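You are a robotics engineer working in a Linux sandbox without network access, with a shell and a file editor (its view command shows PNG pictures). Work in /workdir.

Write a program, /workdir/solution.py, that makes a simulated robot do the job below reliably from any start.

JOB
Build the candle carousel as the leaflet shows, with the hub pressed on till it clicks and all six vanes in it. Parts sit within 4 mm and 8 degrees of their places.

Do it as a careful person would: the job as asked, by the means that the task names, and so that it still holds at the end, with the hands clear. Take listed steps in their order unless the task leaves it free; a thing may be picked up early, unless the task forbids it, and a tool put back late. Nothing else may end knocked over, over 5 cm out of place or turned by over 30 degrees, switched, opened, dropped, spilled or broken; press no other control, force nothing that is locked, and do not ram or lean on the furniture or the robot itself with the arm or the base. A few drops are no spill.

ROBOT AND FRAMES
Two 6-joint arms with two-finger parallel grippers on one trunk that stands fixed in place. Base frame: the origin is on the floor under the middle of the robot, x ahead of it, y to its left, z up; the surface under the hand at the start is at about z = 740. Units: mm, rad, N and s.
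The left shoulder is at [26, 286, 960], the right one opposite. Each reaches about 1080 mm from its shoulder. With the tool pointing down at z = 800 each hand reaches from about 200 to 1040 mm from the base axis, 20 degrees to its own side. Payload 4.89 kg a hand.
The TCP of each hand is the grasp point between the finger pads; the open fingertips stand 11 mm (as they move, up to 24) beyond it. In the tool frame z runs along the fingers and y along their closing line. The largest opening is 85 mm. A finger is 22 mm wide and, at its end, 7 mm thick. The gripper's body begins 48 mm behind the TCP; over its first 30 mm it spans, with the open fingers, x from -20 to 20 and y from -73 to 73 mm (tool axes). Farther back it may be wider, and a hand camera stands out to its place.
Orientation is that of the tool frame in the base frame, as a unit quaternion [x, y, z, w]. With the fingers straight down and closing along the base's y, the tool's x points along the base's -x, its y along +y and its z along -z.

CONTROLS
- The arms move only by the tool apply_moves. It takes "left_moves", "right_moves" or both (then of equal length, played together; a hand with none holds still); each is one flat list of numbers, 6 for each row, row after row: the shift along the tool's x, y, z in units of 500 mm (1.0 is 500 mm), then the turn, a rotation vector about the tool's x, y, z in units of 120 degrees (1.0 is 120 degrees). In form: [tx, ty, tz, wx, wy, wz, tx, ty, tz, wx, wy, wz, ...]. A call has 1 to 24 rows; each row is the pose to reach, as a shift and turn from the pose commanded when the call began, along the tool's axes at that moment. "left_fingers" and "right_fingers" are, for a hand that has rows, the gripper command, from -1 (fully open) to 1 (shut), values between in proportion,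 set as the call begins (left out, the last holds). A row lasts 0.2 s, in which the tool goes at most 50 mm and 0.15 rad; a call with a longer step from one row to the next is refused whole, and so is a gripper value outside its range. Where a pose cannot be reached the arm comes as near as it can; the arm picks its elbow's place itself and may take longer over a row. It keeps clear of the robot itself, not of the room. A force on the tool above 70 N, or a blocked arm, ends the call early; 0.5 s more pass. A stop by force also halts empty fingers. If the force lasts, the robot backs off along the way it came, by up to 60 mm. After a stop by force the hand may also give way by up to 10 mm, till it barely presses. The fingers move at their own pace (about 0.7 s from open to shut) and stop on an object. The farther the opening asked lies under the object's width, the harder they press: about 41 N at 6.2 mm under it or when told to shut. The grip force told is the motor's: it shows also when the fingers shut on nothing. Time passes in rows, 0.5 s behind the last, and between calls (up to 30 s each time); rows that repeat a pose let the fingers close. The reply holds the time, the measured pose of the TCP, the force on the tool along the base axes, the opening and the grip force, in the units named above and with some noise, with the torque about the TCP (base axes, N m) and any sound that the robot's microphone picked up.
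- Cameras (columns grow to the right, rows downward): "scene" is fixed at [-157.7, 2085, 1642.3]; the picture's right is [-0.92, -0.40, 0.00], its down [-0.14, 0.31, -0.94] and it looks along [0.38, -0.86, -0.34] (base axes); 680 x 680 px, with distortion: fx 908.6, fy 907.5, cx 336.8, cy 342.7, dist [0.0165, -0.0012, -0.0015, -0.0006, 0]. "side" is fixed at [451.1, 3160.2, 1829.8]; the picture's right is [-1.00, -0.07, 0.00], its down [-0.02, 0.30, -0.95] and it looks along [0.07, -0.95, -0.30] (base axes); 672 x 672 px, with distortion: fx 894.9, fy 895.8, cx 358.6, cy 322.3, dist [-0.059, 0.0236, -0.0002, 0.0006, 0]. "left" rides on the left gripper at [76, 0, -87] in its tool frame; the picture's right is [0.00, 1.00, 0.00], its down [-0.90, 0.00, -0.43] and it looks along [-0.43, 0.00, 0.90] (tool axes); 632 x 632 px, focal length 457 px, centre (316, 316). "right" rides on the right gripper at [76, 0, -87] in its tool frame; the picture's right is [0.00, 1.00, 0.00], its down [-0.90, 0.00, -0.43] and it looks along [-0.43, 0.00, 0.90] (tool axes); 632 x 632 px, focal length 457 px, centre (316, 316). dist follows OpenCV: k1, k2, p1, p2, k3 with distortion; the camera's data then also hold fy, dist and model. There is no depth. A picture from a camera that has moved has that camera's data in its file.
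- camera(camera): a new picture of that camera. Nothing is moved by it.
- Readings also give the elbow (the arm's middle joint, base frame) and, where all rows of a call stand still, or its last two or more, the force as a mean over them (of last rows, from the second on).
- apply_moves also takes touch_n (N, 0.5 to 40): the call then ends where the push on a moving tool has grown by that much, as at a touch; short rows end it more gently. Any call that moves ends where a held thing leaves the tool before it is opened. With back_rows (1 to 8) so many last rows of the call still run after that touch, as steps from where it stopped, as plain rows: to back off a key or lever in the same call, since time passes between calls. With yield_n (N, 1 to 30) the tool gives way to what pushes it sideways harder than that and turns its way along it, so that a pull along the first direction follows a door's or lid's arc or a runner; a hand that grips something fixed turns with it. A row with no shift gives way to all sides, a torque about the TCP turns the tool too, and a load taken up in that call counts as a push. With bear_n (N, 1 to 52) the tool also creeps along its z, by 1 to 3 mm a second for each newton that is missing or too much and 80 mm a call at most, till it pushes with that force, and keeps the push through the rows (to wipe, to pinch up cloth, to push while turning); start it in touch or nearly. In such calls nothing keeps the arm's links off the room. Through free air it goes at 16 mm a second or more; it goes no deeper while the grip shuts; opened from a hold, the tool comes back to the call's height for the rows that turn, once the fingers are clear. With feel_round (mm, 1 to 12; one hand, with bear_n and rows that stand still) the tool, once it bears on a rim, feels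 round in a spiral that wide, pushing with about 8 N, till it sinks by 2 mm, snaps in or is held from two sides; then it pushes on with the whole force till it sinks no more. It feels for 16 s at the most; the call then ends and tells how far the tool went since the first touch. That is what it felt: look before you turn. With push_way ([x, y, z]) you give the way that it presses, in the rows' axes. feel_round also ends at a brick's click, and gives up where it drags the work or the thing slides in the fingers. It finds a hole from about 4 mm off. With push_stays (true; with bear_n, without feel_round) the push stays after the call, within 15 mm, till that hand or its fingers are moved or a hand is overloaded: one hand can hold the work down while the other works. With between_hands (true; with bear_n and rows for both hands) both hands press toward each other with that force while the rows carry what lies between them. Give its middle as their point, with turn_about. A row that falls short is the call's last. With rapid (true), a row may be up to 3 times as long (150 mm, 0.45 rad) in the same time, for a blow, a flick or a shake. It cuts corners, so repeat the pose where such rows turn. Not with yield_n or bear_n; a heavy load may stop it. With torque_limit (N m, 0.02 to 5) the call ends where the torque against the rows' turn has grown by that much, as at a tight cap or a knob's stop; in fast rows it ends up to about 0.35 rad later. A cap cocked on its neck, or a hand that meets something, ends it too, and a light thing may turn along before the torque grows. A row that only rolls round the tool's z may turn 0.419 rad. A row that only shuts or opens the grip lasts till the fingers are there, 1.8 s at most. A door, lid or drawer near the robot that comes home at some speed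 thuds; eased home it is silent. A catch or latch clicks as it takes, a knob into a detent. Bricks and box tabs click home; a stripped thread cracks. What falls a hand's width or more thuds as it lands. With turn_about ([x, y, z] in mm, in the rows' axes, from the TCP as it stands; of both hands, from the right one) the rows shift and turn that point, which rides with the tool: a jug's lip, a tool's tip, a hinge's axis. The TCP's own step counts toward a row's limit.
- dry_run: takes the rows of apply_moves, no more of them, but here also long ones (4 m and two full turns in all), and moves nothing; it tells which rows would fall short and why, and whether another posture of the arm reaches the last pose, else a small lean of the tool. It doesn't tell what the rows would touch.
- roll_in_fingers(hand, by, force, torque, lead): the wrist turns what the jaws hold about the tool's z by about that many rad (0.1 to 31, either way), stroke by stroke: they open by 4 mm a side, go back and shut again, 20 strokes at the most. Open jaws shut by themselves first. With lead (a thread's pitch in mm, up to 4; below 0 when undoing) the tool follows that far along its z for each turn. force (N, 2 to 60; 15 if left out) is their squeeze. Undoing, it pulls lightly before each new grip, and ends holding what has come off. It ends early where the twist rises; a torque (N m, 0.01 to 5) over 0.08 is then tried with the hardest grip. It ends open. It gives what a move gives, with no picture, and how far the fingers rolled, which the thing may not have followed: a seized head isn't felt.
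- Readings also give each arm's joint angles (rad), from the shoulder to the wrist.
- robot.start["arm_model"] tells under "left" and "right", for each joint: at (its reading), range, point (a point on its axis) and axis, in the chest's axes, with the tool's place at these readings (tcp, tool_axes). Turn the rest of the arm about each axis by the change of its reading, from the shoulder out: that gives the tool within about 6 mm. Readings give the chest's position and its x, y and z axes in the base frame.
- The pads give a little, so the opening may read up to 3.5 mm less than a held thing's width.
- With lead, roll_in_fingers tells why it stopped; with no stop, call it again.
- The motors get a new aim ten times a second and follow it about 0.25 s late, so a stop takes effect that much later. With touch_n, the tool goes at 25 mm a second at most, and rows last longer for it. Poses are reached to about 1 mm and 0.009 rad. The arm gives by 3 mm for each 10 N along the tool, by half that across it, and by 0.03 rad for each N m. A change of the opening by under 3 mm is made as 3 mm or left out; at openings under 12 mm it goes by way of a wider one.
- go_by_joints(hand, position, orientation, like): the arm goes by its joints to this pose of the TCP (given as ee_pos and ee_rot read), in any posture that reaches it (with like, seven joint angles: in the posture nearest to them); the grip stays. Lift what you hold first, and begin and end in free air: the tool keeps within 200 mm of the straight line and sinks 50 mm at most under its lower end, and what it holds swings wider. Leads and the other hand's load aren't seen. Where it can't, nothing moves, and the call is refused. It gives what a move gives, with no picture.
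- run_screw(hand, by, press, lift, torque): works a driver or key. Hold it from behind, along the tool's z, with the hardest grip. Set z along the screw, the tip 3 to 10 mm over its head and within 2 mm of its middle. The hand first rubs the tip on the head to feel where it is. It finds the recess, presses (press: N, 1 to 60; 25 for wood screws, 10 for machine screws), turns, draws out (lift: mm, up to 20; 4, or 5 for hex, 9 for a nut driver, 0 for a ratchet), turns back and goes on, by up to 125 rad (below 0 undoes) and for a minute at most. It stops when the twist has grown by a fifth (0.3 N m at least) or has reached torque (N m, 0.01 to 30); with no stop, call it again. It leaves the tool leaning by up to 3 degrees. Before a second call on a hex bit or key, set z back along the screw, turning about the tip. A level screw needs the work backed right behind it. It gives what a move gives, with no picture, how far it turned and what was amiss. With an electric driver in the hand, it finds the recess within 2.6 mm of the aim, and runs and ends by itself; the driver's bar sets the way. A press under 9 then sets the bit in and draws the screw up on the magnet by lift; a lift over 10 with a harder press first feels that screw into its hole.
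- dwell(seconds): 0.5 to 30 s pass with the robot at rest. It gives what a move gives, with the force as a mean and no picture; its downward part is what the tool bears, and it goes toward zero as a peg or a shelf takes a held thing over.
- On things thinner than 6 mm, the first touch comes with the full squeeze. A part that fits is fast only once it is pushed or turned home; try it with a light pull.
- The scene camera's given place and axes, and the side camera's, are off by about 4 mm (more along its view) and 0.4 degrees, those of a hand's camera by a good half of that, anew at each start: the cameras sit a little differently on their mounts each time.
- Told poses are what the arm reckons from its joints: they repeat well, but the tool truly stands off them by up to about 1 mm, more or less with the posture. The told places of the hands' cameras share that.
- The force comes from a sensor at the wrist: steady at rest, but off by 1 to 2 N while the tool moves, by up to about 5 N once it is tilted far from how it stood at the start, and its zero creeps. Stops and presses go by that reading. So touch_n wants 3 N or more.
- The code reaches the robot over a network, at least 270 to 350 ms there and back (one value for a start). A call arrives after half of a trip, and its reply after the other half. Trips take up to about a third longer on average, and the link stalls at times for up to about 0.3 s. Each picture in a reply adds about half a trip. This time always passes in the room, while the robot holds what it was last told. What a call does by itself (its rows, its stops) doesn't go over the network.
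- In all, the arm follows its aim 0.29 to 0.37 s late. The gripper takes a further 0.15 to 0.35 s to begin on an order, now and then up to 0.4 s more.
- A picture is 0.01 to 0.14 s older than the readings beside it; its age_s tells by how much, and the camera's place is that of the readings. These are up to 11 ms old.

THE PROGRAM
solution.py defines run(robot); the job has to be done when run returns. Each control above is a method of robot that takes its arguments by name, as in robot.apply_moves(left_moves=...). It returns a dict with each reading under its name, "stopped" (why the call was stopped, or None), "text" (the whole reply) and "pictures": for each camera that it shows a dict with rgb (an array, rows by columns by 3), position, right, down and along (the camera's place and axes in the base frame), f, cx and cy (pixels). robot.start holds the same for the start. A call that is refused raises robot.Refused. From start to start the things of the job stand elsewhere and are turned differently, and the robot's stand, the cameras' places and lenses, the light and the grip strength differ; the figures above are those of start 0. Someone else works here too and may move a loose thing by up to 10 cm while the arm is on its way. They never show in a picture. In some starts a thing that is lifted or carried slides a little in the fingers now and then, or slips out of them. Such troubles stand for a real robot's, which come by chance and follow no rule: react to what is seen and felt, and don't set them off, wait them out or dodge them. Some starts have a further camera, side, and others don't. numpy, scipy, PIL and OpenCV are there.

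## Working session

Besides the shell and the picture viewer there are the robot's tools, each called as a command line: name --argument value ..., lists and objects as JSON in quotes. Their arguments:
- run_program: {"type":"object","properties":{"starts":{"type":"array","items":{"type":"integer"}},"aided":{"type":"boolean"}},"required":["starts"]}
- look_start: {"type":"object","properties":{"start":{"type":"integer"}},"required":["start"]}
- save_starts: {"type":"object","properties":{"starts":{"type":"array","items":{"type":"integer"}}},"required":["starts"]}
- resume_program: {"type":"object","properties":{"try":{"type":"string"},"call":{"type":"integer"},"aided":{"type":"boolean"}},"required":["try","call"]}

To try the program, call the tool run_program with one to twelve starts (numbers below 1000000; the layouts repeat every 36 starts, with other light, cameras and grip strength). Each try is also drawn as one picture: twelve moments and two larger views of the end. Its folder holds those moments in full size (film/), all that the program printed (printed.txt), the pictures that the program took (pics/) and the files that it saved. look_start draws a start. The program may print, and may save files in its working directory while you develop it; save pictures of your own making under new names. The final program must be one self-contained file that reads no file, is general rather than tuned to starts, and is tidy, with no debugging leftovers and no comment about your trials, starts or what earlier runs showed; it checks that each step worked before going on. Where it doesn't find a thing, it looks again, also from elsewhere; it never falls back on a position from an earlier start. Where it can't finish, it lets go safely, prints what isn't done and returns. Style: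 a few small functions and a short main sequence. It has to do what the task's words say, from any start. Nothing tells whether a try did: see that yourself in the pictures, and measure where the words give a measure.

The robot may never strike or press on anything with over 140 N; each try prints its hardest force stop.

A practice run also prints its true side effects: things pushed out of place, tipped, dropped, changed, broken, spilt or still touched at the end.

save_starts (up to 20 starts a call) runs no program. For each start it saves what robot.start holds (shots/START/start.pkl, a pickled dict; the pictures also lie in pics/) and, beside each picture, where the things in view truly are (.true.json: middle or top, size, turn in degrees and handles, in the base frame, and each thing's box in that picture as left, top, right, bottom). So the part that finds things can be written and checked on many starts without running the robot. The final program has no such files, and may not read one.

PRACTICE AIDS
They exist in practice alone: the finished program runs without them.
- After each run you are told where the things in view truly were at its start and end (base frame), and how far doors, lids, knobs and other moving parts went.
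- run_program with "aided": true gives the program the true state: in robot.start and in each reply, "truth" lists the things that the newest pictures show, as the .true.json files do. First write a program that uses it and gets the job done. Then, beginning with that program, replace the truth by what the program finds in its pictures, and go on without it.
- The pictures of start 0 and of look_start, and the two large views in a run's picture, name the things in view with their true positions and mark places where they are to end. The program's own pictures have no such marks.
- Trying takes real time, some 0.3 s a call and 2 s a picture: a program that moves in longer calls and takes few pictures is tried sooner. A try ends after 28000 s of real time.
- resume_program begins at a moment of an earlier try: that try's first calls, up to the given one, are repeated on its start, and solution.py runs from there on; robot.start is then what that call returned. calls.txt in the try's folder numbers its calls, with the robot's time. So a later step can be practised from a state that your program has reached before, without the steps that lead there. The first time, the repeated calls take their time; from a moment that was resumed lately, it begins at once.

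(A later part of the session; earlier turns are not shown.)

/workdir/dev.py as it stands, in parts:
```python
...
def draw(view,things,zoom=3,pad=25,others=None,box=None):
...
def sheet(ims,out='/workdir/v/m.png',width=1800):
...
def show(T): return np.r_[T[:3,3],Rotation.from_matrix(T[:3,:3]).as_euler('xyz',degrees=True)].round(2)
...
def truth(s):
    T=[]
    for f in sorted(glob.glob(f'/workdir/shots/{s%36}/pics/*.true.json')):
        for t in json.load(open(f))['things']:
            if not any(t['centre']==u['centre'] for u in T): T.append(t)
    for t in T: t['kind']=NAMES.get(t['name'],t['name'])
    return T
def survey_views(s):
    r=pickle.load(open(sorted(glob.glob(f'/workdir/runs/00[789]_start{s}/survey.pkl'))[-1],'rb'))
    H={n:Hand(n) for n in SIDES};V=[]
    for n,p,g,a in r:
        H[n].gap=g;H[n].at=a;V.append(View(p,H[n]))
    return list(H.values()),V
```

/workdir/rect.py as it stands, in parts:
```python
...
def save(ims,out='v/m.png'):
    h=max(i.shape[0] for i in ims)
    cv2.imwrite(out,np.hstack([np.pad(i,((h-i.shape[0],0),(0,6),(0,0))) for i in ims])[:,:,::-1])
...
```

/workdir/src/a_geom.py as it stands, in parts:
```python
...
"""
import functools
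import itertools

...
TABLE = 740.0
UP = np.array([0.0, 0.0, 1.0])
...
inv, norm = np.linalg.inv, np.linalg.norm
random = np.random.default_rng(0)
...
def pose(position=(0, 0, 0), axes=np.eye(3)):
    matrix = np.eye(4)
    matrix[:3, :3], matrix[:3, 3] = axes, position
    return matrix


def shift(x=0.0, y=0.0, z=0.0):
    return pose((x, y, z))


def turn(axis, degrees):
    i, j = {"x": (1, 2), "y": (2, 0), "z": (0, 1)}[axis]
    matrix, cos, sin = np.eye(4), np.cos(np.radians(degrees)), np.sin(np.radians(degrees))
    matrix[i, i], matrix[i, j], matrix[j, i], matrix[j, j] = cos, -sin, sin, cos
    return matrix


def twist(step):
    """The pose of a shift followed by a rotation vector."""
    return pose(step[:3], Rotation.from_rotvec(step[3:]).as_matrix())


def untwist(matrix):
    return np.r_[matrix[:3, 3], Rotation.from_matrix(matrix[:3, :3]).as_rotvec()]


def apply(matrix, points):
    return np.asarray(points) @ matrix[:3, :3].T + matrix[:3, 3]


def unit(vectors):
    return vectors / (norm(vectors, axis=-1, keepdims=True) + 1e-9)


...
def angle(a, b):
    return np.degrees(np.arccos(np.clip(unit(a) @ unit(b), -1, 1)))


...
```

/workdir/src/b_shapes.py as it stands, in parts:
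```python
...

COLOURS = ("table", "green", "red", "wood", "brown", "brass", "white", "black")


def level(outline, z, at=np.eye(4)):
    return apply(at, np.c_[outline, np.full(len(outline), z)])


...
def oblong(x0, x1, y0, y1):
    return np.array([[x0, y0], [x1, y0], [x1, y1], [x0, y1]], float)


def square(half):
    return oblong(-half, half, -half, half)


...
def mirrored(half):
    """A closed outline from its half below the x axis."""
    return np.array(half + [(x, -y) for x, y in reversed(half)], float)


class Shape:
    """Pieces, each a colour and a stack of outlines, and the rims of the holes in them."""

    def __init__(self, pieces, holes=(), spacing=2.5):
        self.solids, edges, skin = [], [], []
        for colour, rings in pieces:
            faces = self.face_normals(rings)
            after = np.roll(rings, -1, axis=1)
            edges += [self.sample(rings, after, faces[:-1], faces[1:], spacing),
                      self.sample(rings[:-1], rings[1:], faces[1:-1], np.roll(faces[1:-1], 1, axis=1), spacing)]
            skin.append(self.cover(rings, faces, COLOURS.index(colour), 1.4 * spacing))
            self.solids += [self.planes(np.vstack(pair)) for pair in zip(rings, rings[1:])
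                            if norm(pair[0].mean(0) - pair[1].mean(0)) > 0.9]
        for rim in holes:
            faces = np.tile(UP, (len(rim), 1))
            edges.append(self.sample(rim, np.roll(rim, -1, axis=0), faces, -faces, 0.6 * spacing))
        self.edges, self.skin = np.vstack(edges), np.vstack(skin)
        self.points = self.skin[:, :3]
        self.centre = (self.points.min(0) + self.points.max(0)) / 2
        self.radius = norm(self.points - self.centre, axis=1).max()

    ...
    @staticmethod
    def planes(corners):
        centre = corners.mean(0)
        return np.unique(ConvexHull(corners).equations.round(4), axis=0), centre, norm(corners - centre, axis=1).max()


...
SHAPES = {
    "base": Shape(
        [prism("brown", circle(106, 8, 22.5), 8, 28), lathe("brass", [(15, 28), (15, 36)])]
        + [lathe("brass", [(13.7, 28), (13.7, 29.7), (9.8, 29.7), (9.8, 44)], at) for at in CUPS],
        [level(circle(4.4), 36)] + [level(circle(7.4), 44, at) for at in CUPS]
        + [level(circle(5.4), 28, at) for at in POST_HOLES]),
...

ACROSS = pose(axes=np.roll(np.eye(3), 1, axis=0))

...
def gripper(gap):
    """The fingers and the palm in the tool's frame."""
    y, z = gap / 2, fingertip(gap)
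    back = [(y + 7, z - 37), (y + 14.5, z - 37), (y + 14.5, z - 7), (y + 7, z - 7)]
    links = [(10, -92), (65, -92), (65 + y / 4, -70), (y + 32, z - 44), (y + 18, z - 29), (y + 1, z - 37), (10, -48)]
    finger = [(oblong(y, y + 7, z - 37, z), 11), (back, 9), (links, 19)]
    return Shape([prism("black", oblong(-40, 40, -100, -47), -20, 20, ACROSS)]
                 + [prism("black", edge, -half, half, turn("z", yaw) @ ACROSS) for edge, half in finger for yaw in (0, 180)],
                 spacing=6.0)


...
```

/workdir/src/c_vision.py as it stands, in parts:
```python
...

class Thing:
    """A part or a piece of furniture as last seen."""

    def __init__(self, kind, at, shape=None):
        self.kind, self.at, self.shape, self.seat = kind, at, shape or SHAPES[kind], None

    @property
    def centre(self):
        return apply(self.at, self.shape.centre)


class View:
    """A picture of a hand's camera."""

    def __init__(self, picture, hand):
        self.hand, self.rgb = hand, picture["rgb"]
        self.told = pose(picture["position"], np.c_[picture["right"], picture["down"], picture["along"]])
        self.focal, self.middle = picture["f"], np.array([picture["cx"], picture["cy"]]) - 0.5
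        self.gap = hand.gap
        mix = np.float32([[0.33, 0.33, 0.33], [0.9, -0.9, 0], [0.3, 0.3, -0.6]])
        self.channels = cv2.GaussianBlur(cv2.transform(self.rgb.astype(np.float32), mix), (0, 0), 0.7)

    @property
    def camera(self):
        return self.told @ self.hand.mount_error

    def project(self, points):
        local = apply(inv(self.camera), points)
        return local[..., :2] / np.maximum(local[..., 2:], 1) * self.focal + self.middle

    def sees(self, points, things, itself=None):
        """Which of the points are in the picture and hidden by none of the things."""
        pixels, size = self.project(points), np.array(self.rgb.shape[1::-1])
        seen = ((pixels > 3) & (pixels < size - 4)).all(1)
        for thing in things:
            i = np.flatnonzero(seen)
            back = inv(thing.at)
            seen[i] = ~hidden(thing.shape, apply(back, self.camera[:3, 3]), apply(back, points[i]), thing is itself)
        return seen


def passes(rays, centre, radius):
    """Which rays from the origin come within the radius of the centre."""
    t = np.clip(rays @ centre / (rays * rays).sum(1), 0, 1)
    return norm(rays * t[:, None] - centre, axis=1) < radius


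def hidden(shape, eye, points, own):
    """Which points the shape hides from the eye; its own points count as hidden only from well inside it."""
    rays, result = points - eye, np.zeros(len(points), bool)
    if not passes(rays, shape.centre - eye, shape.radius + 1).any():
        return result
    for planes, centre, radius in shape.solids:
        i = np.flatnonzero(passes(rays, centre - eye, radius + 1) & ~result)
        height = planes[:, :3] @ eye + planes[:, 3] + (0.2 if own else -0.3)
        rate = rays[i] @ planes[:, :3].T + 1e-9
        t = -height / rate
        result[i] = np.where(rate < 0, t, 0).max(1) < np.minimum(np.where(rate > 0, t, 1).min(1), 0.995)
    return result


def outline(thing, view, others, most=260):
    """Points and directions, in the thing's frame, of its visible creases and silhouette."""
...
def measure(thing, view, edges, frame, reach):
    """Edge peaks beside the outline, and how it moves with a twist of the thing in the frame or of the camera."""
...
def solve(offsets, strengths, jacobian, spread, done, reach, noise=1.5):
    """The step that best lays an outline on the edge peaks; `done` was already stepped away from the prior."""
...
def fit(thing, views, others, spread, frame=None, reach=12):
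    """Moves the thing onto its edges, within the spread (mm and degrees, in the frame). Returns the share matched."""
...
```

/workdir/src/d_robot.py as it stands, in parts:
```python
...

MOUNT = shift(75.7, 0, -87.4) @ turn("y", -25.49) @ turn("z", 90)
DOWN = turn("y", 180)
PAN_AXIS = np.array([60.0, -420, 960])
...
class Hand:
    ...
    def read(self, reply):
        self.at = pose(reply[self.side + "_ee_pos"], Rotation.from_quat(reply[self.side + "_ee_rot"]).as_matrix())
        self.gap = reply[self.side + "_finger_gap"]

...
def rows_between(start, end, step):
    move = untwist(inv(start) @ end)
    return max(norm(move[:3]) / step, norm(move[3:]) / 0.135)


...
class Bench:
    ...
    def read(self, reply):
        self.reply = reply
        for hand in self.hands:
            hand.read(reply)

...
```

View /workdir/v/m.png

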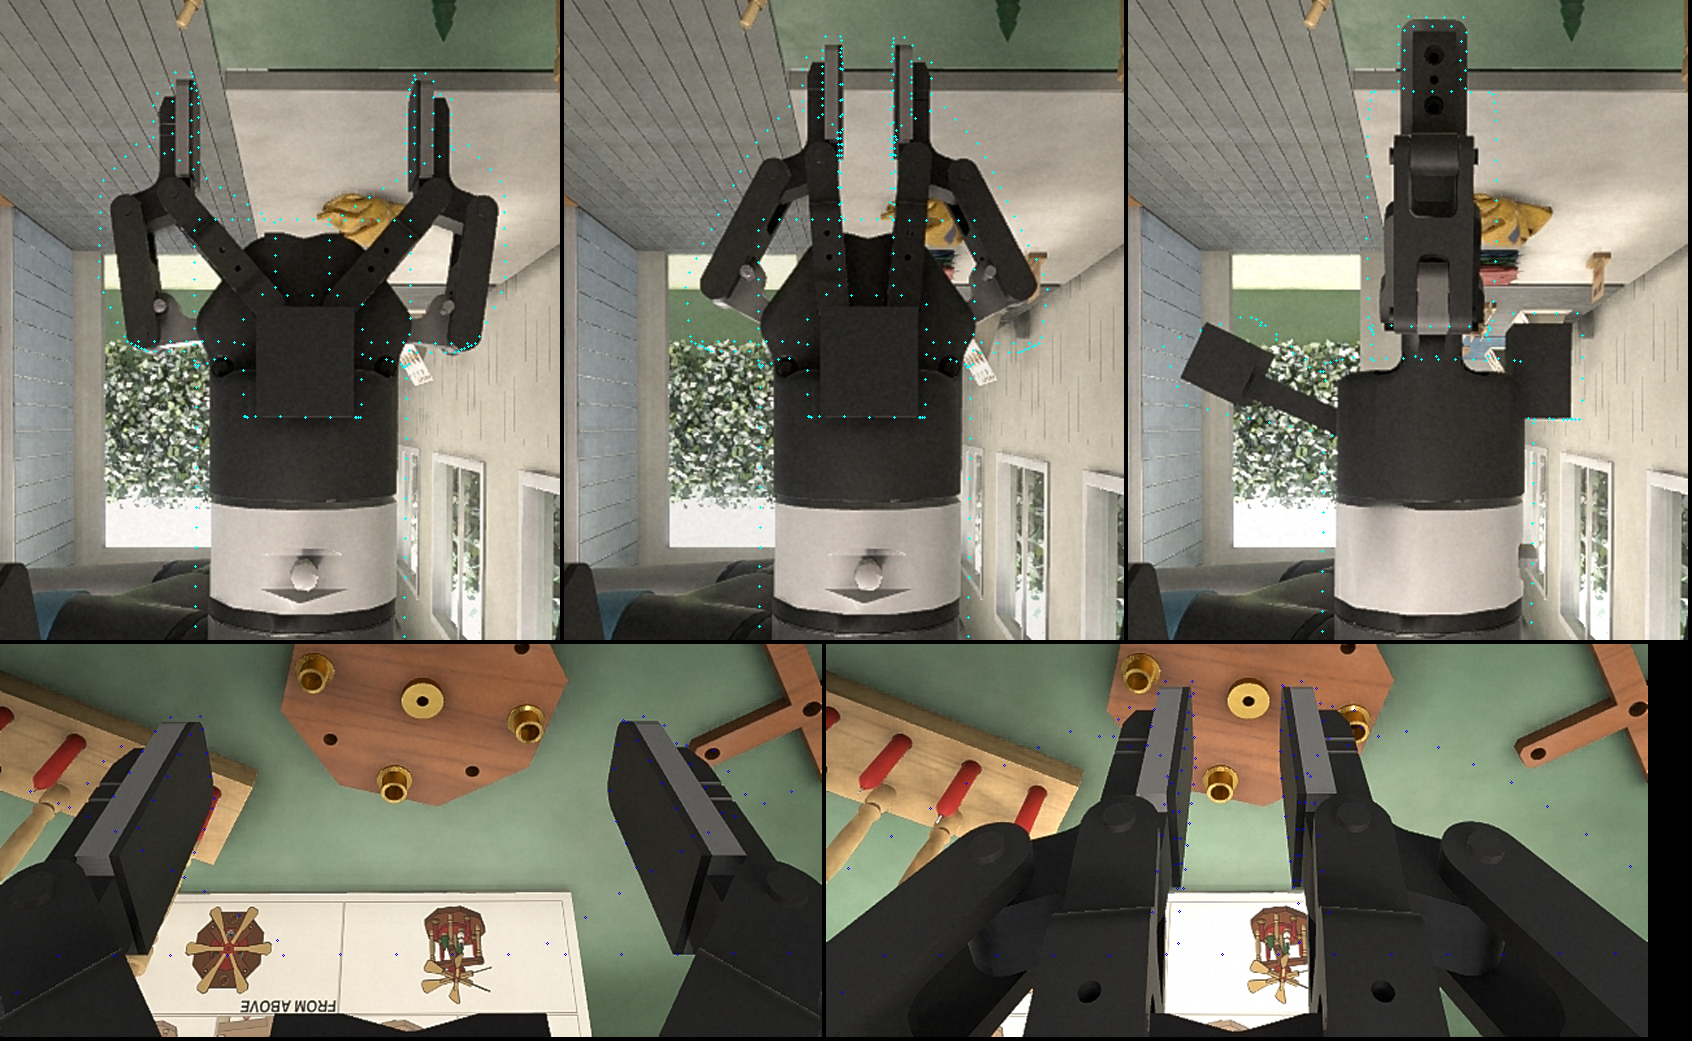

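```bash
cd /workdir; sed -i 's/(y + 32, z - 44), (y + 18, z - 29), (y + 1, z - 37)/(y + 32, z - 45), (y + 17, z - 37), (y + 1, z - 37)/; s/oblong(-40, 40, -100, -47)/oblong(-40, 40, -100, -48)/' src/b_shapes.py
cat > t_colour.py <<'E'
from dev import *
def truth_things(s):
    out=[]
    for t in truth(s):
        k=t['kind']
        if k=='vane': continue
        if k=='turntable' and t['tilt']>3: continue
        if t['tilt']>3: continue
        out.append(Thing(k,shift(*t['centre'][:2],t['foot_top_z'][0])@turn('z',t['yaw'])))
    return out
if __name__=='__main__':
  D=[];tab=[]
  for s in range(12):
    H,V=survey_views(s);T=truth_things(s)
    for v in V:
        rgb=cv2.blur(v.rgb,(3,3)).astype(float)+4
        L=np.log(rgb);f=np.dstack([L[...,0]-L[...,1],L[...,2]-L[...,1],L.mean(2)])
        m=(f[...,0]<-0.1)&(f[...,1]<-0.1)&(f[...,2]>3.8);ref=np.median(f[m],0);tab.append((s,v.hand.side=='left',*ref))
        G=Thing('g',v.told@inv(MOUNT),gripper(85))
        for t in T:
            sk=t.shape.skin;P=apply(t.at,sk[:,:3]);N=sk[:,3:6]@t.at[:3,:3].T
            i=np.flatnonzero((unit(v.camera[:3,3]-P)*N).sum(1)>0.75)[:150];i=i[v.sees(P[i],T+[G],t)]
            u=v.project(P[i]).round().astype(int);D.append(np.c_[f[u[:,1],u[:,0]]-ref,sk[i,6]])
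        x=f[m][::1500]-ref;D.append(np.c_[x,np.zeros(len(x))])
  tab=np.array(tab)
  for s in range(12): print(s,[(tab[(tab[:,0]==s)&(tab[:,1]==h),2:].mean(0).round(2),tab[(tab[:,0]==s)&(tab[:,1]==h),2:].std(0).round(2)) for h in (0,1)])
  D=np.vstack(D);np.save('v/colours.npy',D)
  for c,n in enumerate(COLOURS): print(n,np.percentile(D[D[:,3]==c,:3],[15,50,85],axis=0).T.round(2).tolist())
  col=[(0,255,255),(0,200,0),(255,0,0),(230,200,120),(150,80,30),(255,255,0),(255,255,255),(100,100,255)]
  ims=[]
  for a,b in ((0,1),(0,2)):
    im=np.zeros((800,850,3),np.uint8)
    for d in random.permutation(D)[:60000]:
        x,y=int((d[a]+0.9)*300),int(400-d[b]*(300 if b==1 else 200)-(150 if b==1 else 50))
        if 0<=x<850 and 0<=y<800: im[y,x]=col[int(d[3])]
    ims.append(im)
  sheet(ims)
E
python3 t_colour.py | sed 's/array//g'
```

```text
0 [(([-0.14, -0.21,  4.71]), ([0.01, 0.01, 0.06])), (([-0.14, -0.24,  4.71]), ([0.01, 0.01, 0.04]))]
1 [(([-0.11, -0.23,  4.77]), ([0.01, 0.  , 0.06])), (([-0.12, -0.26,  4.71]), ([0.  , 0.  , 0.05]))]
2 [(([-0.12, -0.25,  4.73]), ([0.01, 0.  , 0.05])), (([-0.15, -0.22,  4.66]), ([0.01, 0.01, 0.02]))]
3 [(([-0.12, -0.24,  4.71]), ([0.01, 0.01, 0.06])), (([-0.14, -0.21,  4.61]), ([0.01, 0.  , 0.04]))]
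4 [(([-0.22, -0.14,  4.95]), ([0.02, 0.01, 0.05])), (([-0.15, -0.21,  4.79]), ([0.01, 0.01, 0.07]))]
5 [(([-0.16, -0.2 ,  4.73]), ([0.02, 0.01, 0.06])), (([-0.14, -0.21,  4.76]), ([0.01, 0.01, 0.06]))]
6 [(([-0.14, -0.22,  4.78]), ([0.01, 0.01, 0.12])), (([-0.14, -0.25,  4.69]), ([0.01, 0.  , 0.04]))]
7 [(([-0.17, -0.16,  4.75]), ([0.02, 0.01, 0.12])), (([-0.16, -0.2 ,  4.69]), ([0.01, 0.  , 0.05]))]
8 [(([-0.13, -0.23,  4.78]), ([0.01, 0.01, 0.03])), (([-0.13, -0.25,  4.76]), ([0.01, 0.01, 0.07]))]
9 [(([-0.13, -0.21,  4.91]), ([0.01, 0.01, 0.06])), (([-0.16, -0.22,  4.85]), ([0.01, 0.01, 0.07]))]
10 [(([-0.13, -0.26,  4.69]), ([0.01, 0.  , 0.04])), (([-0.13, -0.27,  4.81]), ([0.01, 0.  , 0.07]))]
11 [(([-0.14, -0.21,  4.78]), ([0.01, 0.01, 0.07])), (([-0.13, -0.23,  4.77]), ([0.01, 0.  , 0.05]))]
table [[-0.02, 0.0, 0.02], [-0.02, 0.0, 0.02], [-0.16, -0.0, 0.15]]
green [[-0.47, -0.41, -0.24], [-0.33, -0.3, -0.23], [-0.7, -0.56, -0.4]]
red [[0.71, 1.11, 1.3], [-0.02, 0.08, 0.14], [-0.53, -0.23, -0.01]]
wood [[0.28, 0.33, 0.37], [-0.22, -0.18, -0.09], [-0.06, 0.12, 0.29]]
brown [[0.44, 0.54, 0.58], [-0.21, -0.14, -0.07], [-0.25, -0.06, 0.05]]
brass [[0.48, 0.62, 0.74], [-1.51, -1.21, -0.38], [-1.15, -0.85, -0.24]]
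white [[0.16, 0.18, 0.2], [0.11, 0.14, 0.16], [0.19, 0.49, 0.65]]
black [[0.05, 0.15, 0.19], [0.04, 0.13, 0.17], [-0.89, -0.45, -0.0]]
```

View /workdir/v/m.png

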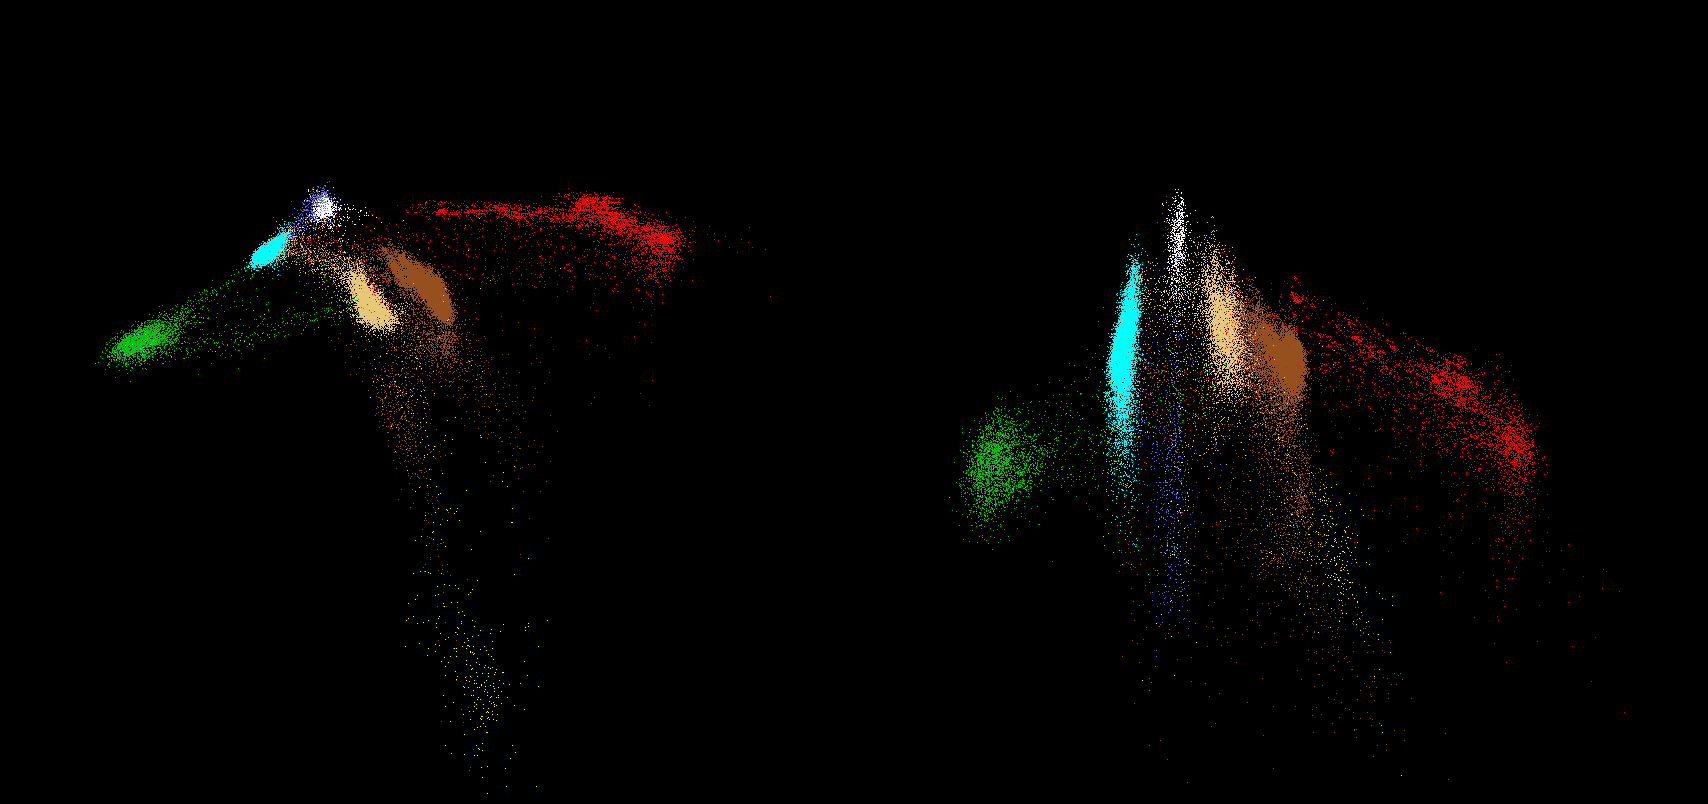

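```bash
cd /workdir; python3 - <<'E'
from dev import *
# resting poses of a vane from its convex hull
arm=level(oblong(-6,38,-6,6),0);arm=np.vstack([arm,arm+[0,0,12]]);peg=level(square(4),-14)
bl=np.vstack([level(mirrored([(30,-7),(95,-20),(104,-12)]),z,shift(z=6)@turn('x',35)) for z in (-1.2,1.2)])
P=np.vstack([arm,peg,bl]);com=(44*144*np.array([16,0,6])+64*14*np.array([0,0,-7])+2043*2.4*np.array([72,0,6]))/(44*144+64*14+2043*2.4)
h=ConvexHull(P);print(com)
for s,e in zip(h.simplices,h.equations):
    n=e[:3];q=com-n*(n@com+e[3]);w=np.linalg.lstsq(np.vstack([P[s].T,np.ones(3)]),np.r_[q,1],rcond=None)[0]
    if w.min()>-0.08:
        u=-n;print('roll',np.degrees(np.arctan2(u[1],u[2])).round(1),'pitch',(-np.degrees(np.arcsin(u[0]))).round(1),'z0',(-e[3]).round(1),w.round(2),'com h',(-(n@com+e[3])).round(1))
import collections
print(collections.Counter((t['kind'],t['tilt'],t['centre'][2]) for s in range(36) for t in truth(s) if t['kind'] in('vane','turntable','tree','snowman','yoke')))
print([(s,t['centre'],t['tilt'],t['yaw']) for s in range(36) for t in truth(s) if t['kind']=='vane' and (t['tilt'],t['centre'][2]) not in((3,765),(81,751))])
print(set(t['kind'] for s in range(36) for t in truth(s)))
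E
```

```text
[37.44531611  0.          5.04014767]
roll 163.4 pitch 0.0 z0 13.2 [0.17 0.61 0.23] com h 8.4
roll -81.2 pitch -4.8 z0 6.4 [0.24 0.34 0.42] com h 10.3
roll -44.1 pitch 8.0 z0 13.3 [0.63 0.13 0.24] com h 11.6
roll -35.0 pitch 9.9 z0 14.2 [ 0.65  0.37 -0.02] com h 11.9
roll 145.0 pitch 6.2 z0 17.3 [ 0.04 -0.03  0.99] com h 9.1
roll 139.1 pitch 5.2 z0 16.4 [-0.    0.01  1.  ] com h 9.2
roll 123.9 pitch -0.0 z0 11.7 [0.12 0.71 0.17] com h 8.9
roll 90.0 pitch -6.3 z0 6.6 [0.42 0.58 0.  ] com h 10.7
roll 0.0 pitch -90.0 z0 6.0 [ 0.5  -0.08  0.58] com h 43.4
roll 0.0 pitch -90.0 z0 6.0 [0.42 0.08 0.5 ] com h 43.4
roll 0.0 pitch -81.9 z0 5.9 [0.08 0.43 0.49] com h 43.7
roll 180.0 pitch 90.0 z0 104.0 [0.17 0.3  0.52] com h 66.6
Counter({('tree', 0, 772.0): 72, ('snowman', 0, 772.0): 36, ('yoke', 0, 746.0): 36, ('vane', 81, 751.0): 35, ('vane', 3, 765.0): 33, ('turntable', 25, 820.0): 14, ('turntable', 0, 827.0): 11, ('turntable', 0, 835.0): 7, ('turntable', 1, 835.0): 2, ('vane', 7, 753.0): 1, ('vane', 103, 751.0): 1, ('turntable', 3, 835.0): 1, ('turntable', 27, 819.0): 1, ('vane', 85, 751.0): 1, ('vane', 4, 764.0): 1})
[(5, [615.0, 466.0, 753.0], 7, 172.0), (6, [416.0, 357.0, 751.0], 103, 53.0), (26, [658.0, 540.0, 751.0], 85, -133.0), (30, [663.0, 381.0, 764.0], 4, 130.0)]
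{'vane', 'turntable', 'tree', 'candle', 'yoke', 'snowman', 'post', 'base'}
```

```bash
cd /workdir; python3 - <<'E'
s=open('src/b_shapes.py').read()
s=s.replace('''COLOURS = ("table", "green", "red", "wood", "brown", "brass", "white", "black")
''','''# Shades of each colour: the logarithms of red over green, blue over green and brightness, less those of the table.
SHADES = {
    "table": [(0, 0, 0), (0.05, 0.04, 0.4), (0, 0, -0.7), (-0.07, -0.05, -0.2)],
    "green": [(-0.42, -0.3, -0.55), (-0.25, -0.18, -0.3)],
    "red": [(1.15, 0.08, -0.3), (0.7, 0.13, 0.1), (0.48, 0.14, 0.25), (1.0, -0.1, -0.5)],
    "wood": [(0.33, -0.18, 0.1), (0.26, -0.07, 0.4), (0.37, -0.3, -0.4)],
    "brown": [(0.55, -0.14, -0.1), (0.43, -0.03, 0.1), (0.58, -0.3, -0.6)],
    "brass": [(0.42, -0.6, -0.1), (0.65, -1.2, -0.8)],
    "white": [(0.17, 0.14, 0.5), (0.2, 0.08, 0.6)],
    "black": [(0.15, 0.15, -0.6), (0.2, 0.1, -1.6)],
}
COLOURS = list(SHADES)
UNKNOWN = len(COLOURS)
''')
s=s.replace('''        return np.unique(ConvexHull(corners).equations.round(4), axis=0), centre, norm(corners - centre, axis=1).max()''','''        planes = np.unique(ConvexHull(corners).equations.round(4), axis=0)
        return Solid(planes, corners, centre, norm(corners - centre, axis=1).max())''')
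s=s.replace("self.solids += [self.planes(","self.solids += [self.convex(").replace("def planes(corners)","def convex(corners)")
s=s.replace('''class Shape:''','''Solid = collections.namedtuple("Solid", "planes corners centre radius")


class Shape:''')
s=s.replace('''        self.points = self.skin[:, :3]
''','''        self.points, self.colours = self.skin[:, :3], self.skin[:, 6].astype(int)
''')
open('src/b_shapes.py','w').write(s)
s=open('src/a_geom.py').read()
s=s.replace("import functools\n","import collections\nimport functools\n")
open('src/a_geom.py','w').write(s)
s=open('src/c_vision.py').read()
i=s.index('class Thing');j=s.index('def passes')
s=s[:i]+'''class Thing:
    """Something on the table as last seen. It rides along with its holder: another thing, or a hand."""

    def __init__(self, kind, at, shape=None):
        self.kind, self.shape, self.holder, self.local, self.done = kind, shape or SHAPES[kind], None, at, False

    @property
    def at(self):
        return self.holder.at @ self.local if self.holder else self.local

    @at.setter
    def at(self, at):
        self.local = inv(self.holder.at) @ at if self.holder else at

    @property
    def centre(self):
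        return apply(self.at, self.shape.centre)

    def pass_to(self, holder):
        at, self.holder = self.at, holder
        self.at = at


class View:
    """A picture of a hand's camera."""

    def __init__(self, picture, hand):
        self.hand, self.rgb, self.gap = hand, picture["rgb"], round(hand.gap)
        self.told = pose(picture["position"], np.c_[picture["right"], picture["down"], picture["along"]])
        self.focal, self.middle = picture["f"], np.array([picture["cx"], picture["cy"]]) - 0.5
        mix = np.float32([[0.33, 0.33, 0.33], [0.9, -0.9, 0], [0.3, 0.3, -0.6]])
        self.channels = cv2.GaussianBlur(cv2.transform(self.rgb.astype(np.float32), mix), (0, 0), 0.7)
        self.labels = label_colours(self.rgb)
        self.labels[self.silhouette(Thing("fingers", self.told @ inv(MOUNT), gripper(self.gap)))] = UNKNOWN

    @property
    def camera(self):
        return self.told @ self.hand.mount_error

    @property
    def matrix(self):
        lens = np.array([[self.focal, 0, self.middle[0]], [0, self.focal, self.middle[1]], [0, 0, 1]])
        return lens @ inv(self.camera)[:3]

    def project(self, points):
        matrix = self.matrix
        scaled = points @ matrix[:, :3].T + matrix[:, 3]
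        return scaled[..., :2] / np.maximum(scaled[..., 2:], 1)

    def silhouette(self, thing):
        mask = np.zeros(self.rgb.shape[:2], np.uint8)
        for solid in thing.shape.solids:
            corners = apply(thing.at, solid.corners)
            if apply(inv(self.camera), corners)[:, 2].min() > 1:
                cv2.fillConvexPoly(mask, cv2.convexHull(self.project(corners).round().astype(np.int32)), 1)
        return cv2.dilate(mask, np.ones((5, 5))) > 0

    def label_at(self, points):
        pixels = self.project(points).round().astype(int)
        inside = ((pixels > 3) & (pixels < np.array(self.labels.shape[::-1]) - 4)).all(1)
        return np.where(inside, self.labels[pixels[:, 1] * inside, pixels[:, 0] * inside], UNKNOWN)

    def sees(self, points, things, itself=None):
        """Which of the points are in the picture and hidden neither by the fingers nor by the things."""
        seen, eye = self.label_at(points) != UNKNOWN, self.camera[:3, 3]
        for thing in things:
            i, back = np.flatnonzero(seen), inv(thing.at)
            seen[i] = ~hidden(thing.shape, apply(back, eye), apply(back, points[i]), thing is itself)
        return seen


def label_colours(rgb):
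    """The number of the nearest colour for each pixel, after balancing the picture on the green of the table."""
    red, green, blue = np.log(cv2.pyrDown(rgb).reshape(-1, 3).T + np.float32(4))
    tones = np.c_[red - green, blue - green, (red + green + blue) / 3]
    table = tones[(abs(red + blue - 2 * green + 0.38) < 0.15) & (abs(red - blue - 0.05) < 0.25) & (green > 4)]
    tones -= np.median(np.vstack([table[::10], np.tile([-0.14, -0.22, 4.75], (50, 1))]), axis=0)
    weights = np.float32([1, 1, 0.13])
    shades = np.vstack(list(SHADES.values()), dtype=np.float32) * weights
    nearest = np.argmax((tones * weights) @ shades.T - (shades ** 2).sum(1) / 2, axis=1)
    labels = np.repeat(np.arange(UNKNOWN, dtype=np.uint8), [len(each) for each in SHADES.values()])[nearest]
    return cv2.resize(labels.reshape((len(rgb) + 1) // 2, -1), rgb.shape[1::-1], interpolation=cv2.INTER_NEAREST)


'''+s[j:]
s=s.replace("for planes, centre, radius in shape.solids:","for planes, _, centre, radius in shape.solids:")
s=s.rstrip()+'''


def colour_share(thing, views, others):
    """The share of the thing's visible skin that has its colours in the pictures."""
    skin = thing.shape.skin[::len(thing.shape.skin) // 200 + 1]
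    points, normals, hits = apply(thing.at, skin[:, :3]), skin[:, 3:6] @ thing.at[:3, :3].T, [np.zeros(2)]
    for view in views:
        i = np.flatnonzero((unit(view.camera[:3, 3] - points) * normals).sum(1) > 0.4)
        i = i[view.sees(points[i], others + [thing], thing)]
        hits.append(view.label_at(points[i]) == skin[i, 6])
    return np.concatenate(hits).mean()


def calibrate(hands, things, views):
    """Finds how each camera sits on its hand, together with the places of flat things that several views show."""
    spread = np.r_[np.tile([2.5, 2.5, 2.5, 0.005, 0.005, 0.005], len(hands)), np.tile([5, 5, 0.1], len(things))]
    done = np.zeros(len(spread))
    for reach in (14, 10, 6, 4, 3):
        data = []
        for (k, thing), view in itertools.product(enumerate(things), views):
            edges = outline(thing, view, [other for other in things if other is not thing], 120)
            if len(edges[0]) > 8:
                offsets, strengths, by_thing, by_camera = measure(thing, view, edges, pose(thing.centre), reach)
                jacobian = np.zeros((len(offsets), len(spread)))
                jacobian[:, 6 * hands.index(view.hand) + np.arange(6)] = by_camera
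                jacobian[:, 6 * len(hands) + 3 * k + np.arange(3)] = by_thing[:, [0, 1, 5]]
                data.append((offsets, strengths, jacobian))
        step, matched = solve(*map(np.vstack, zip(*data)), spread, done, reach)
        for hand, change in zip(hands, step[:6 * len(hands)].reshape(-1, 6)):
            hand.mount_error = hand.mount_error @ twist(change)
        for thing, (x, y, yaw) in zip(things, step[6 * len(hands):].reshape(-1, 3)):
            thing.at = pose(thing.centre) @ twist([x, y, 0, 0, 0, yaw]) @ pose(-thing.centre) @ thing.at
        done += step
    return matched.mean()


'''
open('src/c_vision.py','w').write(s)
s=open('src/d_robot.py').read()
s=s.replace('''MOUNT = shift(75.7, 0, -87.4) @ turn("y", -25.49) @ turn("z", 90)\n''','')
open('src/e_robot.py','w').write(s)
s=open('src/b_shapes.py').read()
s=s.replace('ACROSS = ','MOUNT = shift(75.7, 0, -87.4) @ turn("y", -25.49) @ turn("z", 90)\nACROSS = ')
open('src/b_shapes.py','w').write(s)
E
rm src/d_robot.py
cat > src/d_search.py <<'E'
# ---------------------------------------------------------------- searching

CELL = 4.0
# For each kind: the turn after which it looks the same when upright, and the roll and pitch in which it can rest.
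RESTS = {
    "leaflet": (360, [(0, 0)]), "base": (90, [(0, 0)]), "rack": (360, [(0, 0)]), "tray": (360, [(0, 0)]),
    "block": (90, [(0, 0)]), "yoke": (90, [(0, 0)]), "hub": (60, [(0, 0)]),
    "turntable": (120, [(0, 0), (0, 25), (0, 110)]), "tree": (1, [(0, 0), (0, 90)]), "snowman": (1, [(0, 0), (0, 90)]),
    "candle": (1, [(0, 0), (0, 90)]), "post": (1, [(0, 0), (0, 90)]),
    "vane": (360, [(-81, -5), (-44, 8), (0, 6), (92, -6), (124, 0), (163, 0)]),
}


def stances(kind):
    """The poses in which a thing of this kind can rest on the floor z = 0, its centre over the origin."""
    (period, rests), shape = RESTS[kind], SHAPES[kind]
    for roll, pitch in rests:
        at = turn("y", pitch) @ turn("x", roll)
        at = shift(*-apply(at, shape.centre)[:2], -apply(at, shape.points)[:, 2].min()) @ at
        yield at, np.arange(0, 360 if roll or pitch else period, min(15, 450 / shape.radius))


def stencil(shape, at):
    """Points on a resting shape that vote for their colour, and points around it that vote against it."""
    up = np.flatnonzero(shape.skin[:, 3:6] @ at[2, :3] > -0.3)
    points, colours = apply(at, shape.points[up]), shape.colours[up]
    beside = points + 9 * unit(random.normal(size=points.shape) * [1, 1, 0])
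    outside = np.flatnonzero(cKDTree(points[:, :2]).query(beside[:, :2])[0] > 5)
    on, off = random.choice(len(points), 80), random.choice(outside, 60)
    return np.vstack([points[on], beside[off]]), colours[np.r_[on, off]], np.repeat([1 / 80, -1 / 60], [80, 60])


def unexplained(view, things):
    """The view's colours, unknown wherever they belong to one of the things."""
    labels = view.labels.copy()
    for thing in things:
        own = np.isin(np.arange(UNKNOWN + 1), thing.shape.colours) | (thing.kind == "leaflet")
        labels[view.silhouette(thing) & own[labels]] = UNKNOWN
    return labels


def colour_volume(views, things, corner, size, colours):
    """For each colour and each cell of a box, the share of the views that show this colour there."""
    volume, known = np.zeros((len(colours), *size), np.float32), np.full(size, 0.4, np.float32)
    for view in views:
        labels, matrix = unexplained(view, things), view.matrix @ pose(corner, CELL * np.eye(3))
        layers = np.dstack([cv2.warpPerspective(
            labels, np.c_[matrix[:, 1], matrix[:, 0], matrix[:, 3] + z * matrix[:, 2]], (size[1], size[0]),
            flags=cv2.INTER_NEAREST | cv2.WARP_INVERSE_MAP, borderValue=UNKNOWN) for z in range(size[2])])
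        known += layers != UNKNOWN
        volume += layers == colours[:, None, None, None]
    return volume / known


def guesses(kind, views, things, area, floors=(0,)):
    """Likely poses of a thing of this kind, with its centre in the area (two corners); the likeliest first."""
    shape, found = SHAPES[kind], []
    rests = [(shift(z=floor) @ at, yaws) for at, yaws in stances(kind) for floor in floors]
    border, colours = int(shape.radius / CELL) + 5, np.unique(shape.colours)
    corner = np.r_[np.array(area[0]) - border * CELL, TABLE]
    height = max(apply(at, shape.points)[:, 2].max() for at, _ in rests)
    size = np.r_[np.subtract(area[1], area[0]) / CELL + 2 * border, height / CELL + 2].astype(int)
    volume = colour_volume(views, things, corner, size, colours)
    for at, yaws in rests:
        points, own, weights = stencil(shape, at)
        own = np.searchsorted(colours, own)
        main = np.bincount(own).argmax()
        layer = cv2.blur(volume[main, :, :, int(np.median(points[own == main, 2]) / CELL)], (3, 3))
        near = cv2.dilate(layer, np.ones((3, 3)), iterations=1 + int(norm(points[own == main, :2].mean(0)) / CELL))
        cells = np.argwhere(near[border:-border, border:-border] > 0.3) + border
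        for yaw in yaws if len(cells) else ():
            steps = np.round(apply(turn("z", yaw), points) / CELL).astype(int)
            offsets = ((own * size[0] + steps[:, 0]) * size[1] + steps[:, 1]) * size[2] + steps[:, 2]
            scores = volume.ravel()[(cells @ [size[1] * size[2], size[2]])[:, None] + offsets] @ weights
            place = corner + np.r_[cells[scores.argmax()], 0] * CELL
            found.append((scores.max(), pose(place) @ turn("z", yaw) @ at))
    return sorted((each for each in found if each[0] > 0.15), key=lambda each: -each[0])


def best_views(thing, views, count=5):
    points = apply(thing.at, thing.shape.points[::20])
    return sorted(views, key=lambda view: -(view.label_at(points) != UNKNOWN).mean()
                  / norm(view.camera[:3, 3] - thing.centre))[:count]


def settle(thing, views, others, spread, frame=None, reach=12):
    """Fits the thing to the views. Returns how well edges and colours then agree, from 0 to 1."""
    views = best_views(thing, views)
    return fit(thing, views, others, spread, frame, reach) * colour_share(thing, views, others)


def search(kind, views, things, area, floors=(0,), tries=4):
    """The best fitting thing of this kind that isn't among the things yet, and how well it fits."""
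    tried, results = [], [(0.0, None)]
    for score, at in guesses(kind, views, things, area, floors):
        if len(tried) < tries and all(rows_between(at, other, 8) > 1.9 for other in tried):
            thing, lean = Thing(kind, at), 0.2 if at[2, 2] > 0.999 and kind != "turntable" else 6
            thing.score = score
            tried.append(at)
            results.append((settle(thing, views, things, (5, 5, lean, lean, lean, 8)), thing))
    return max(results, key=lambda result: result[0])


E
cat > t_find.py <<'E'
from dev import *
import sys
AREA=((340,-680),(1100,700))
def tid(t,T):
    c=[u for u in T if u['kind']==t.kind]
    if not c: return ''
    u=min(c,key=lambda u:norm(u['centre']-t.centre));d=t.centre-u['centre']
    return f"d={d.round(1)} tilt {angle(t.at[:3,2],UP):.0f}/{u['tilt']}" if norm(d)<30 else 'far'
def one(s):
    H,V=survey_views(s);T=truth(s);things=[];t00=time.time()
    def find(kind):
        t0=time.time();q,t=search(kind,V,things,AREA)
        if t: print(f'  {kind:10s} q={q:.2f} s={t.score:.2f}',show(t.at),tid(t,T),f'{time.time()-t0:.1f}s');things.append(t)
        else: print('  no',kind)
        return t
    for k in ('leaflet','base','rack','tray','yoke'): find(k)
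    t0=time.time();m=calibrate(H,things[1:],V);print('  calib',round(m,2),[(untwist(h.mount_error)*[1,1,1,1e3,1e3,1e3]).round(1) for h in H],round(time.time()-t0,1),[tid(t,T) for t in things])
    for k in ('turntable','block','hub','snowman','tree','tree'): find(k)
    return H,V,things
if __name__=='__main__':
    H,V,things=one(int(sys.argv[1]))
    pal=np.uint8([(60,90,60),(0,255,0),(255,0,0),(230,200,120),(150,80,30),(255,255,0),(255,255,255),(0,0,0),(0,0,255)])
    sheet([draw(v,things,.95,box=(0,0,632,632)) for v in V[:3]+V[8:9]]+[pal[unexplained(v,things)][::,::][:600,:600] for v in V[:2]],width=1830)
E
python3 t_find.py 9
```

```text
  leaflet    q=0.07 s=0.35 [838.38 -19.86 741.47  -0.12  -0.02 -14.97]  5.2s
  base       q=0.39 s=0.54 [507.11  71.12 732.23   0.22   0.06  -5.82] d=[-1.9  0.  -3.8] tilt 0/0 0.5s
  rack       q=0.44 s=0.53 [ 697.47 -249.78  739.34   -0.     -0.11    2.36]  0.7s
  tray       q=0.42 s=0.67 [485.26 331.91 739.95   0.1    0.1    0.1 ]  0.7s
  yoke       q=0.52 s=0.73 [817.32 325.16 739.88  -0.12  -0.1    5.91] d=[ 0.3  0.2 -0.1] tilt 0/0 0.4s
  calib 0.65 [array([-2.1, -0.3,  0.6, -1.7,  5.5, -4.5]), array([-0.7,  2.4,  0.4, -3. ,  3.3,  3.1])] 0.6 ['', 'd=[-1.   5.3 -3.8] tilt 0/0', '', '', 'd=[ 0.3  0.3 -0.1] tilt 0/0']
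  turntable  q=0.55 s=0.47 [ 465.96 -134.24  739.98    8.88   23.48 -177.86] d=[ 0.2 -0.1 -1.2] tilt 25/25 1.2s
  block      q=0.75 s=0.51 [ 515.24 -179.85  739.37    0.18    0.07   -0.05]  0.4s
  hub        q=0.65 s=0.69 [777.94 522.35 740.02  -0.05  -0.05  19.46]  0.4s
  snowman    q=0.58 s=0.47 [ 609.39 -140.69  740.11   -0.04   -0.09    3.47] d=[0.4 0.3 0.6] tilt 0/0 0.6s
  tree       q=0.49 s=0.56 [ 491.66 -423.97  740.11   -0.04    0.06   -0.12] d=[0.6 0.1 0.1] tilt 0/0 0.4s
  tree       q=0.10 s=0.20 [ 798.48 -243.38  748.72   -4.99   84.45   60.4 ] d=[  2.7   4.6 -20.1] tilt 84/0 0.5s
```

View /workdir/v/m.png

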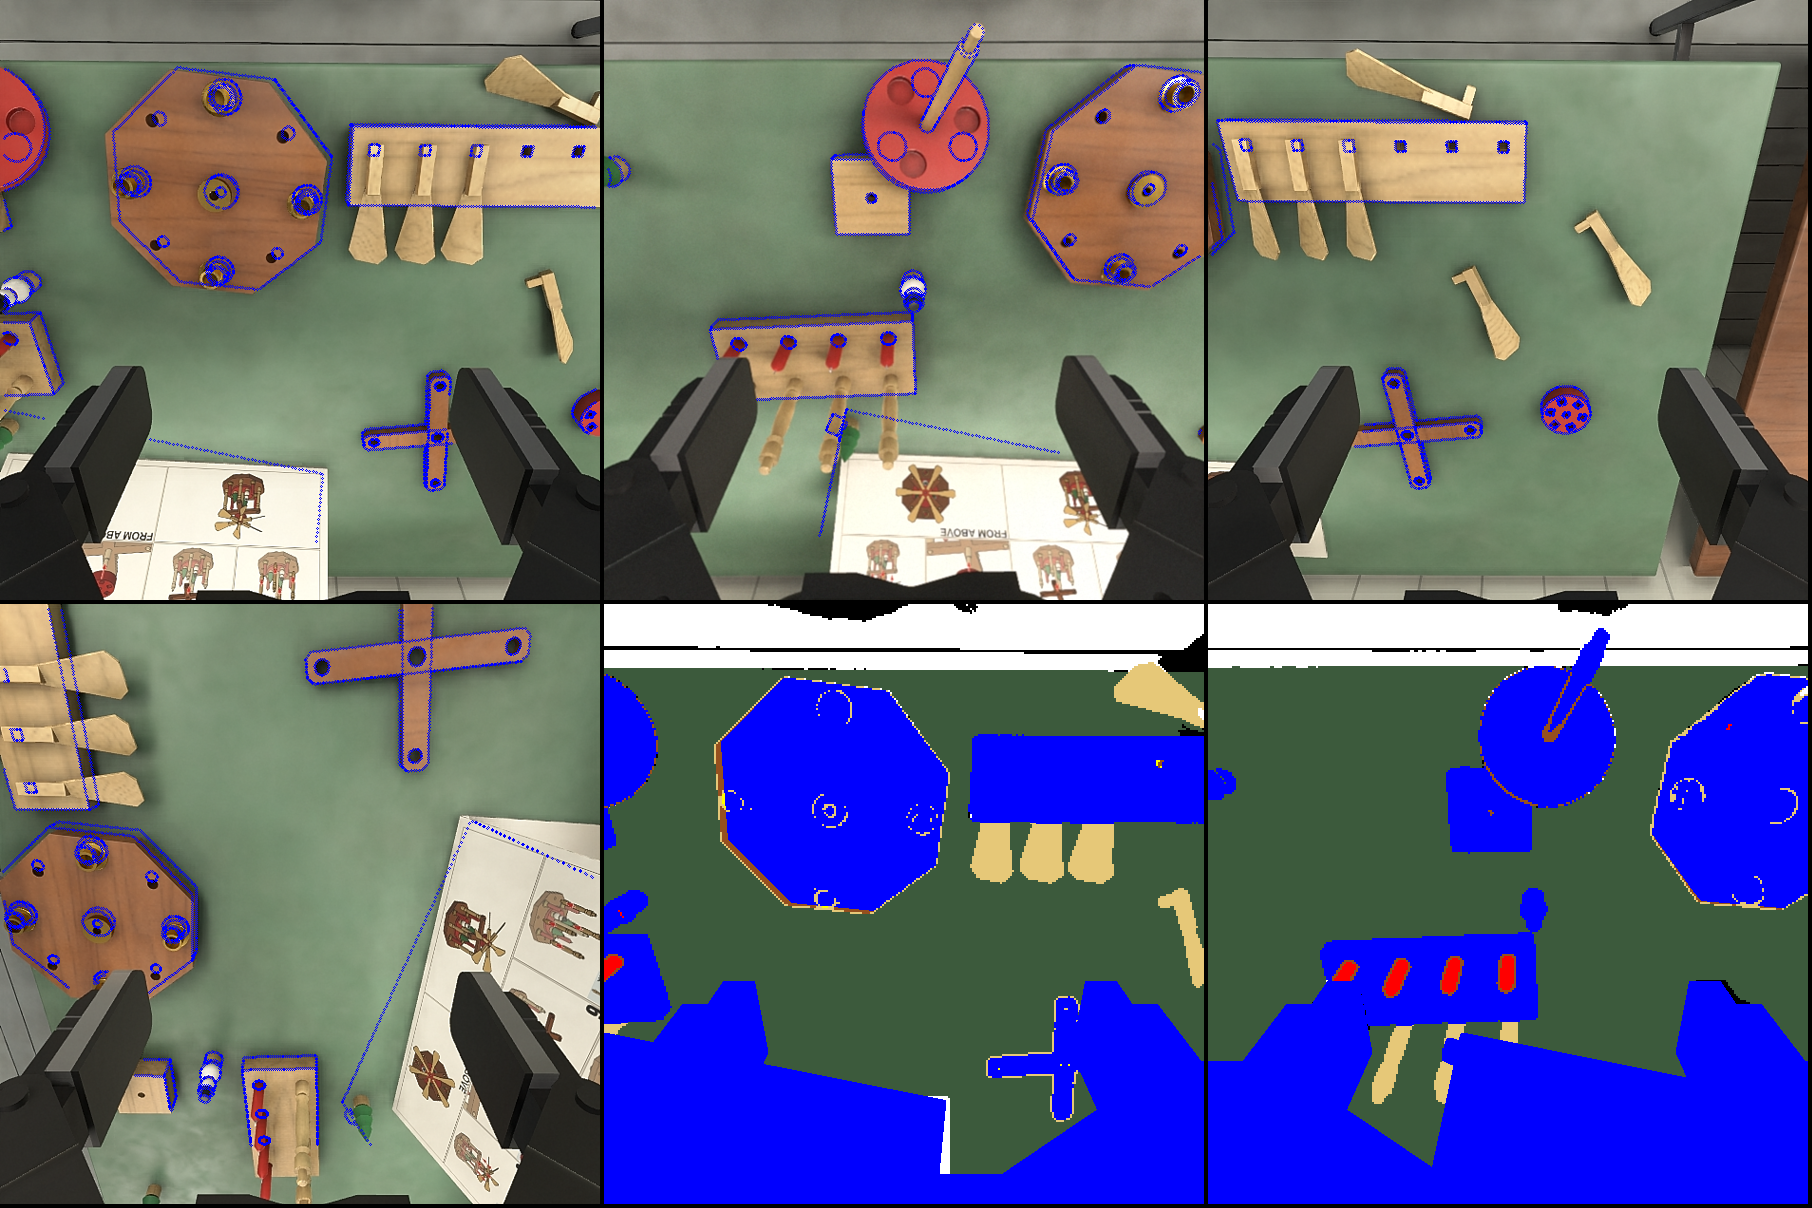

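```bash
cd /workdir; python3 - <<'E'
from dev import *
ims=[]
for s in range(12):
    H,V=survey_views(s);acc=np.zeros((400,260,3));n=np.zeros((400,260,1))
    for v in V[4:8]:
        M=v.matrix@pose((700,-400,740),2*np.eye(3));Hm=M[:,[0,1,3]]
        w=cv2.warpPerspective(v.rgb,Hm,(260,400),flags=cv2.WARP_INVERSE_MAP);k=cv2.warpPerspective(v.labels,Hm,(260,400),flags=cv2.WARP_INVERSE_MAP|cv2.INTER_NEAREST,borderValue=UNKNOWN)!=UNKNOWN
        acc+=w*k[...,None];n+=k[...,None]
    ims.append((acc/np.maximum(n,1)).astype(np.uint8))
sheet(ims,width=1600)
# corners of the leaflet in start 9, triangulated
H,V=survey_views(9)
def ray(v,u): d=v.camera[:3,:3]@np.r_[(np.array(u)-v.middle)/v.focal,1];return v.camera[:3,3],d
def ground(v,u): o,d=ray(v,u);return (o+d*(740-o[2])/d[2]).round(1)
k=632/440
print(ground(V[6],np.array([1136-888,647-444])*k),ground(V[7],np.array([1494-1332,628-444])*k),ground(V[4],np.array([59,750-444])*k))
E
```

```text
[884.2 191.2 740. ] [ 853.3 -232.7  740. ] [1071.8  169.3  740. ]
```

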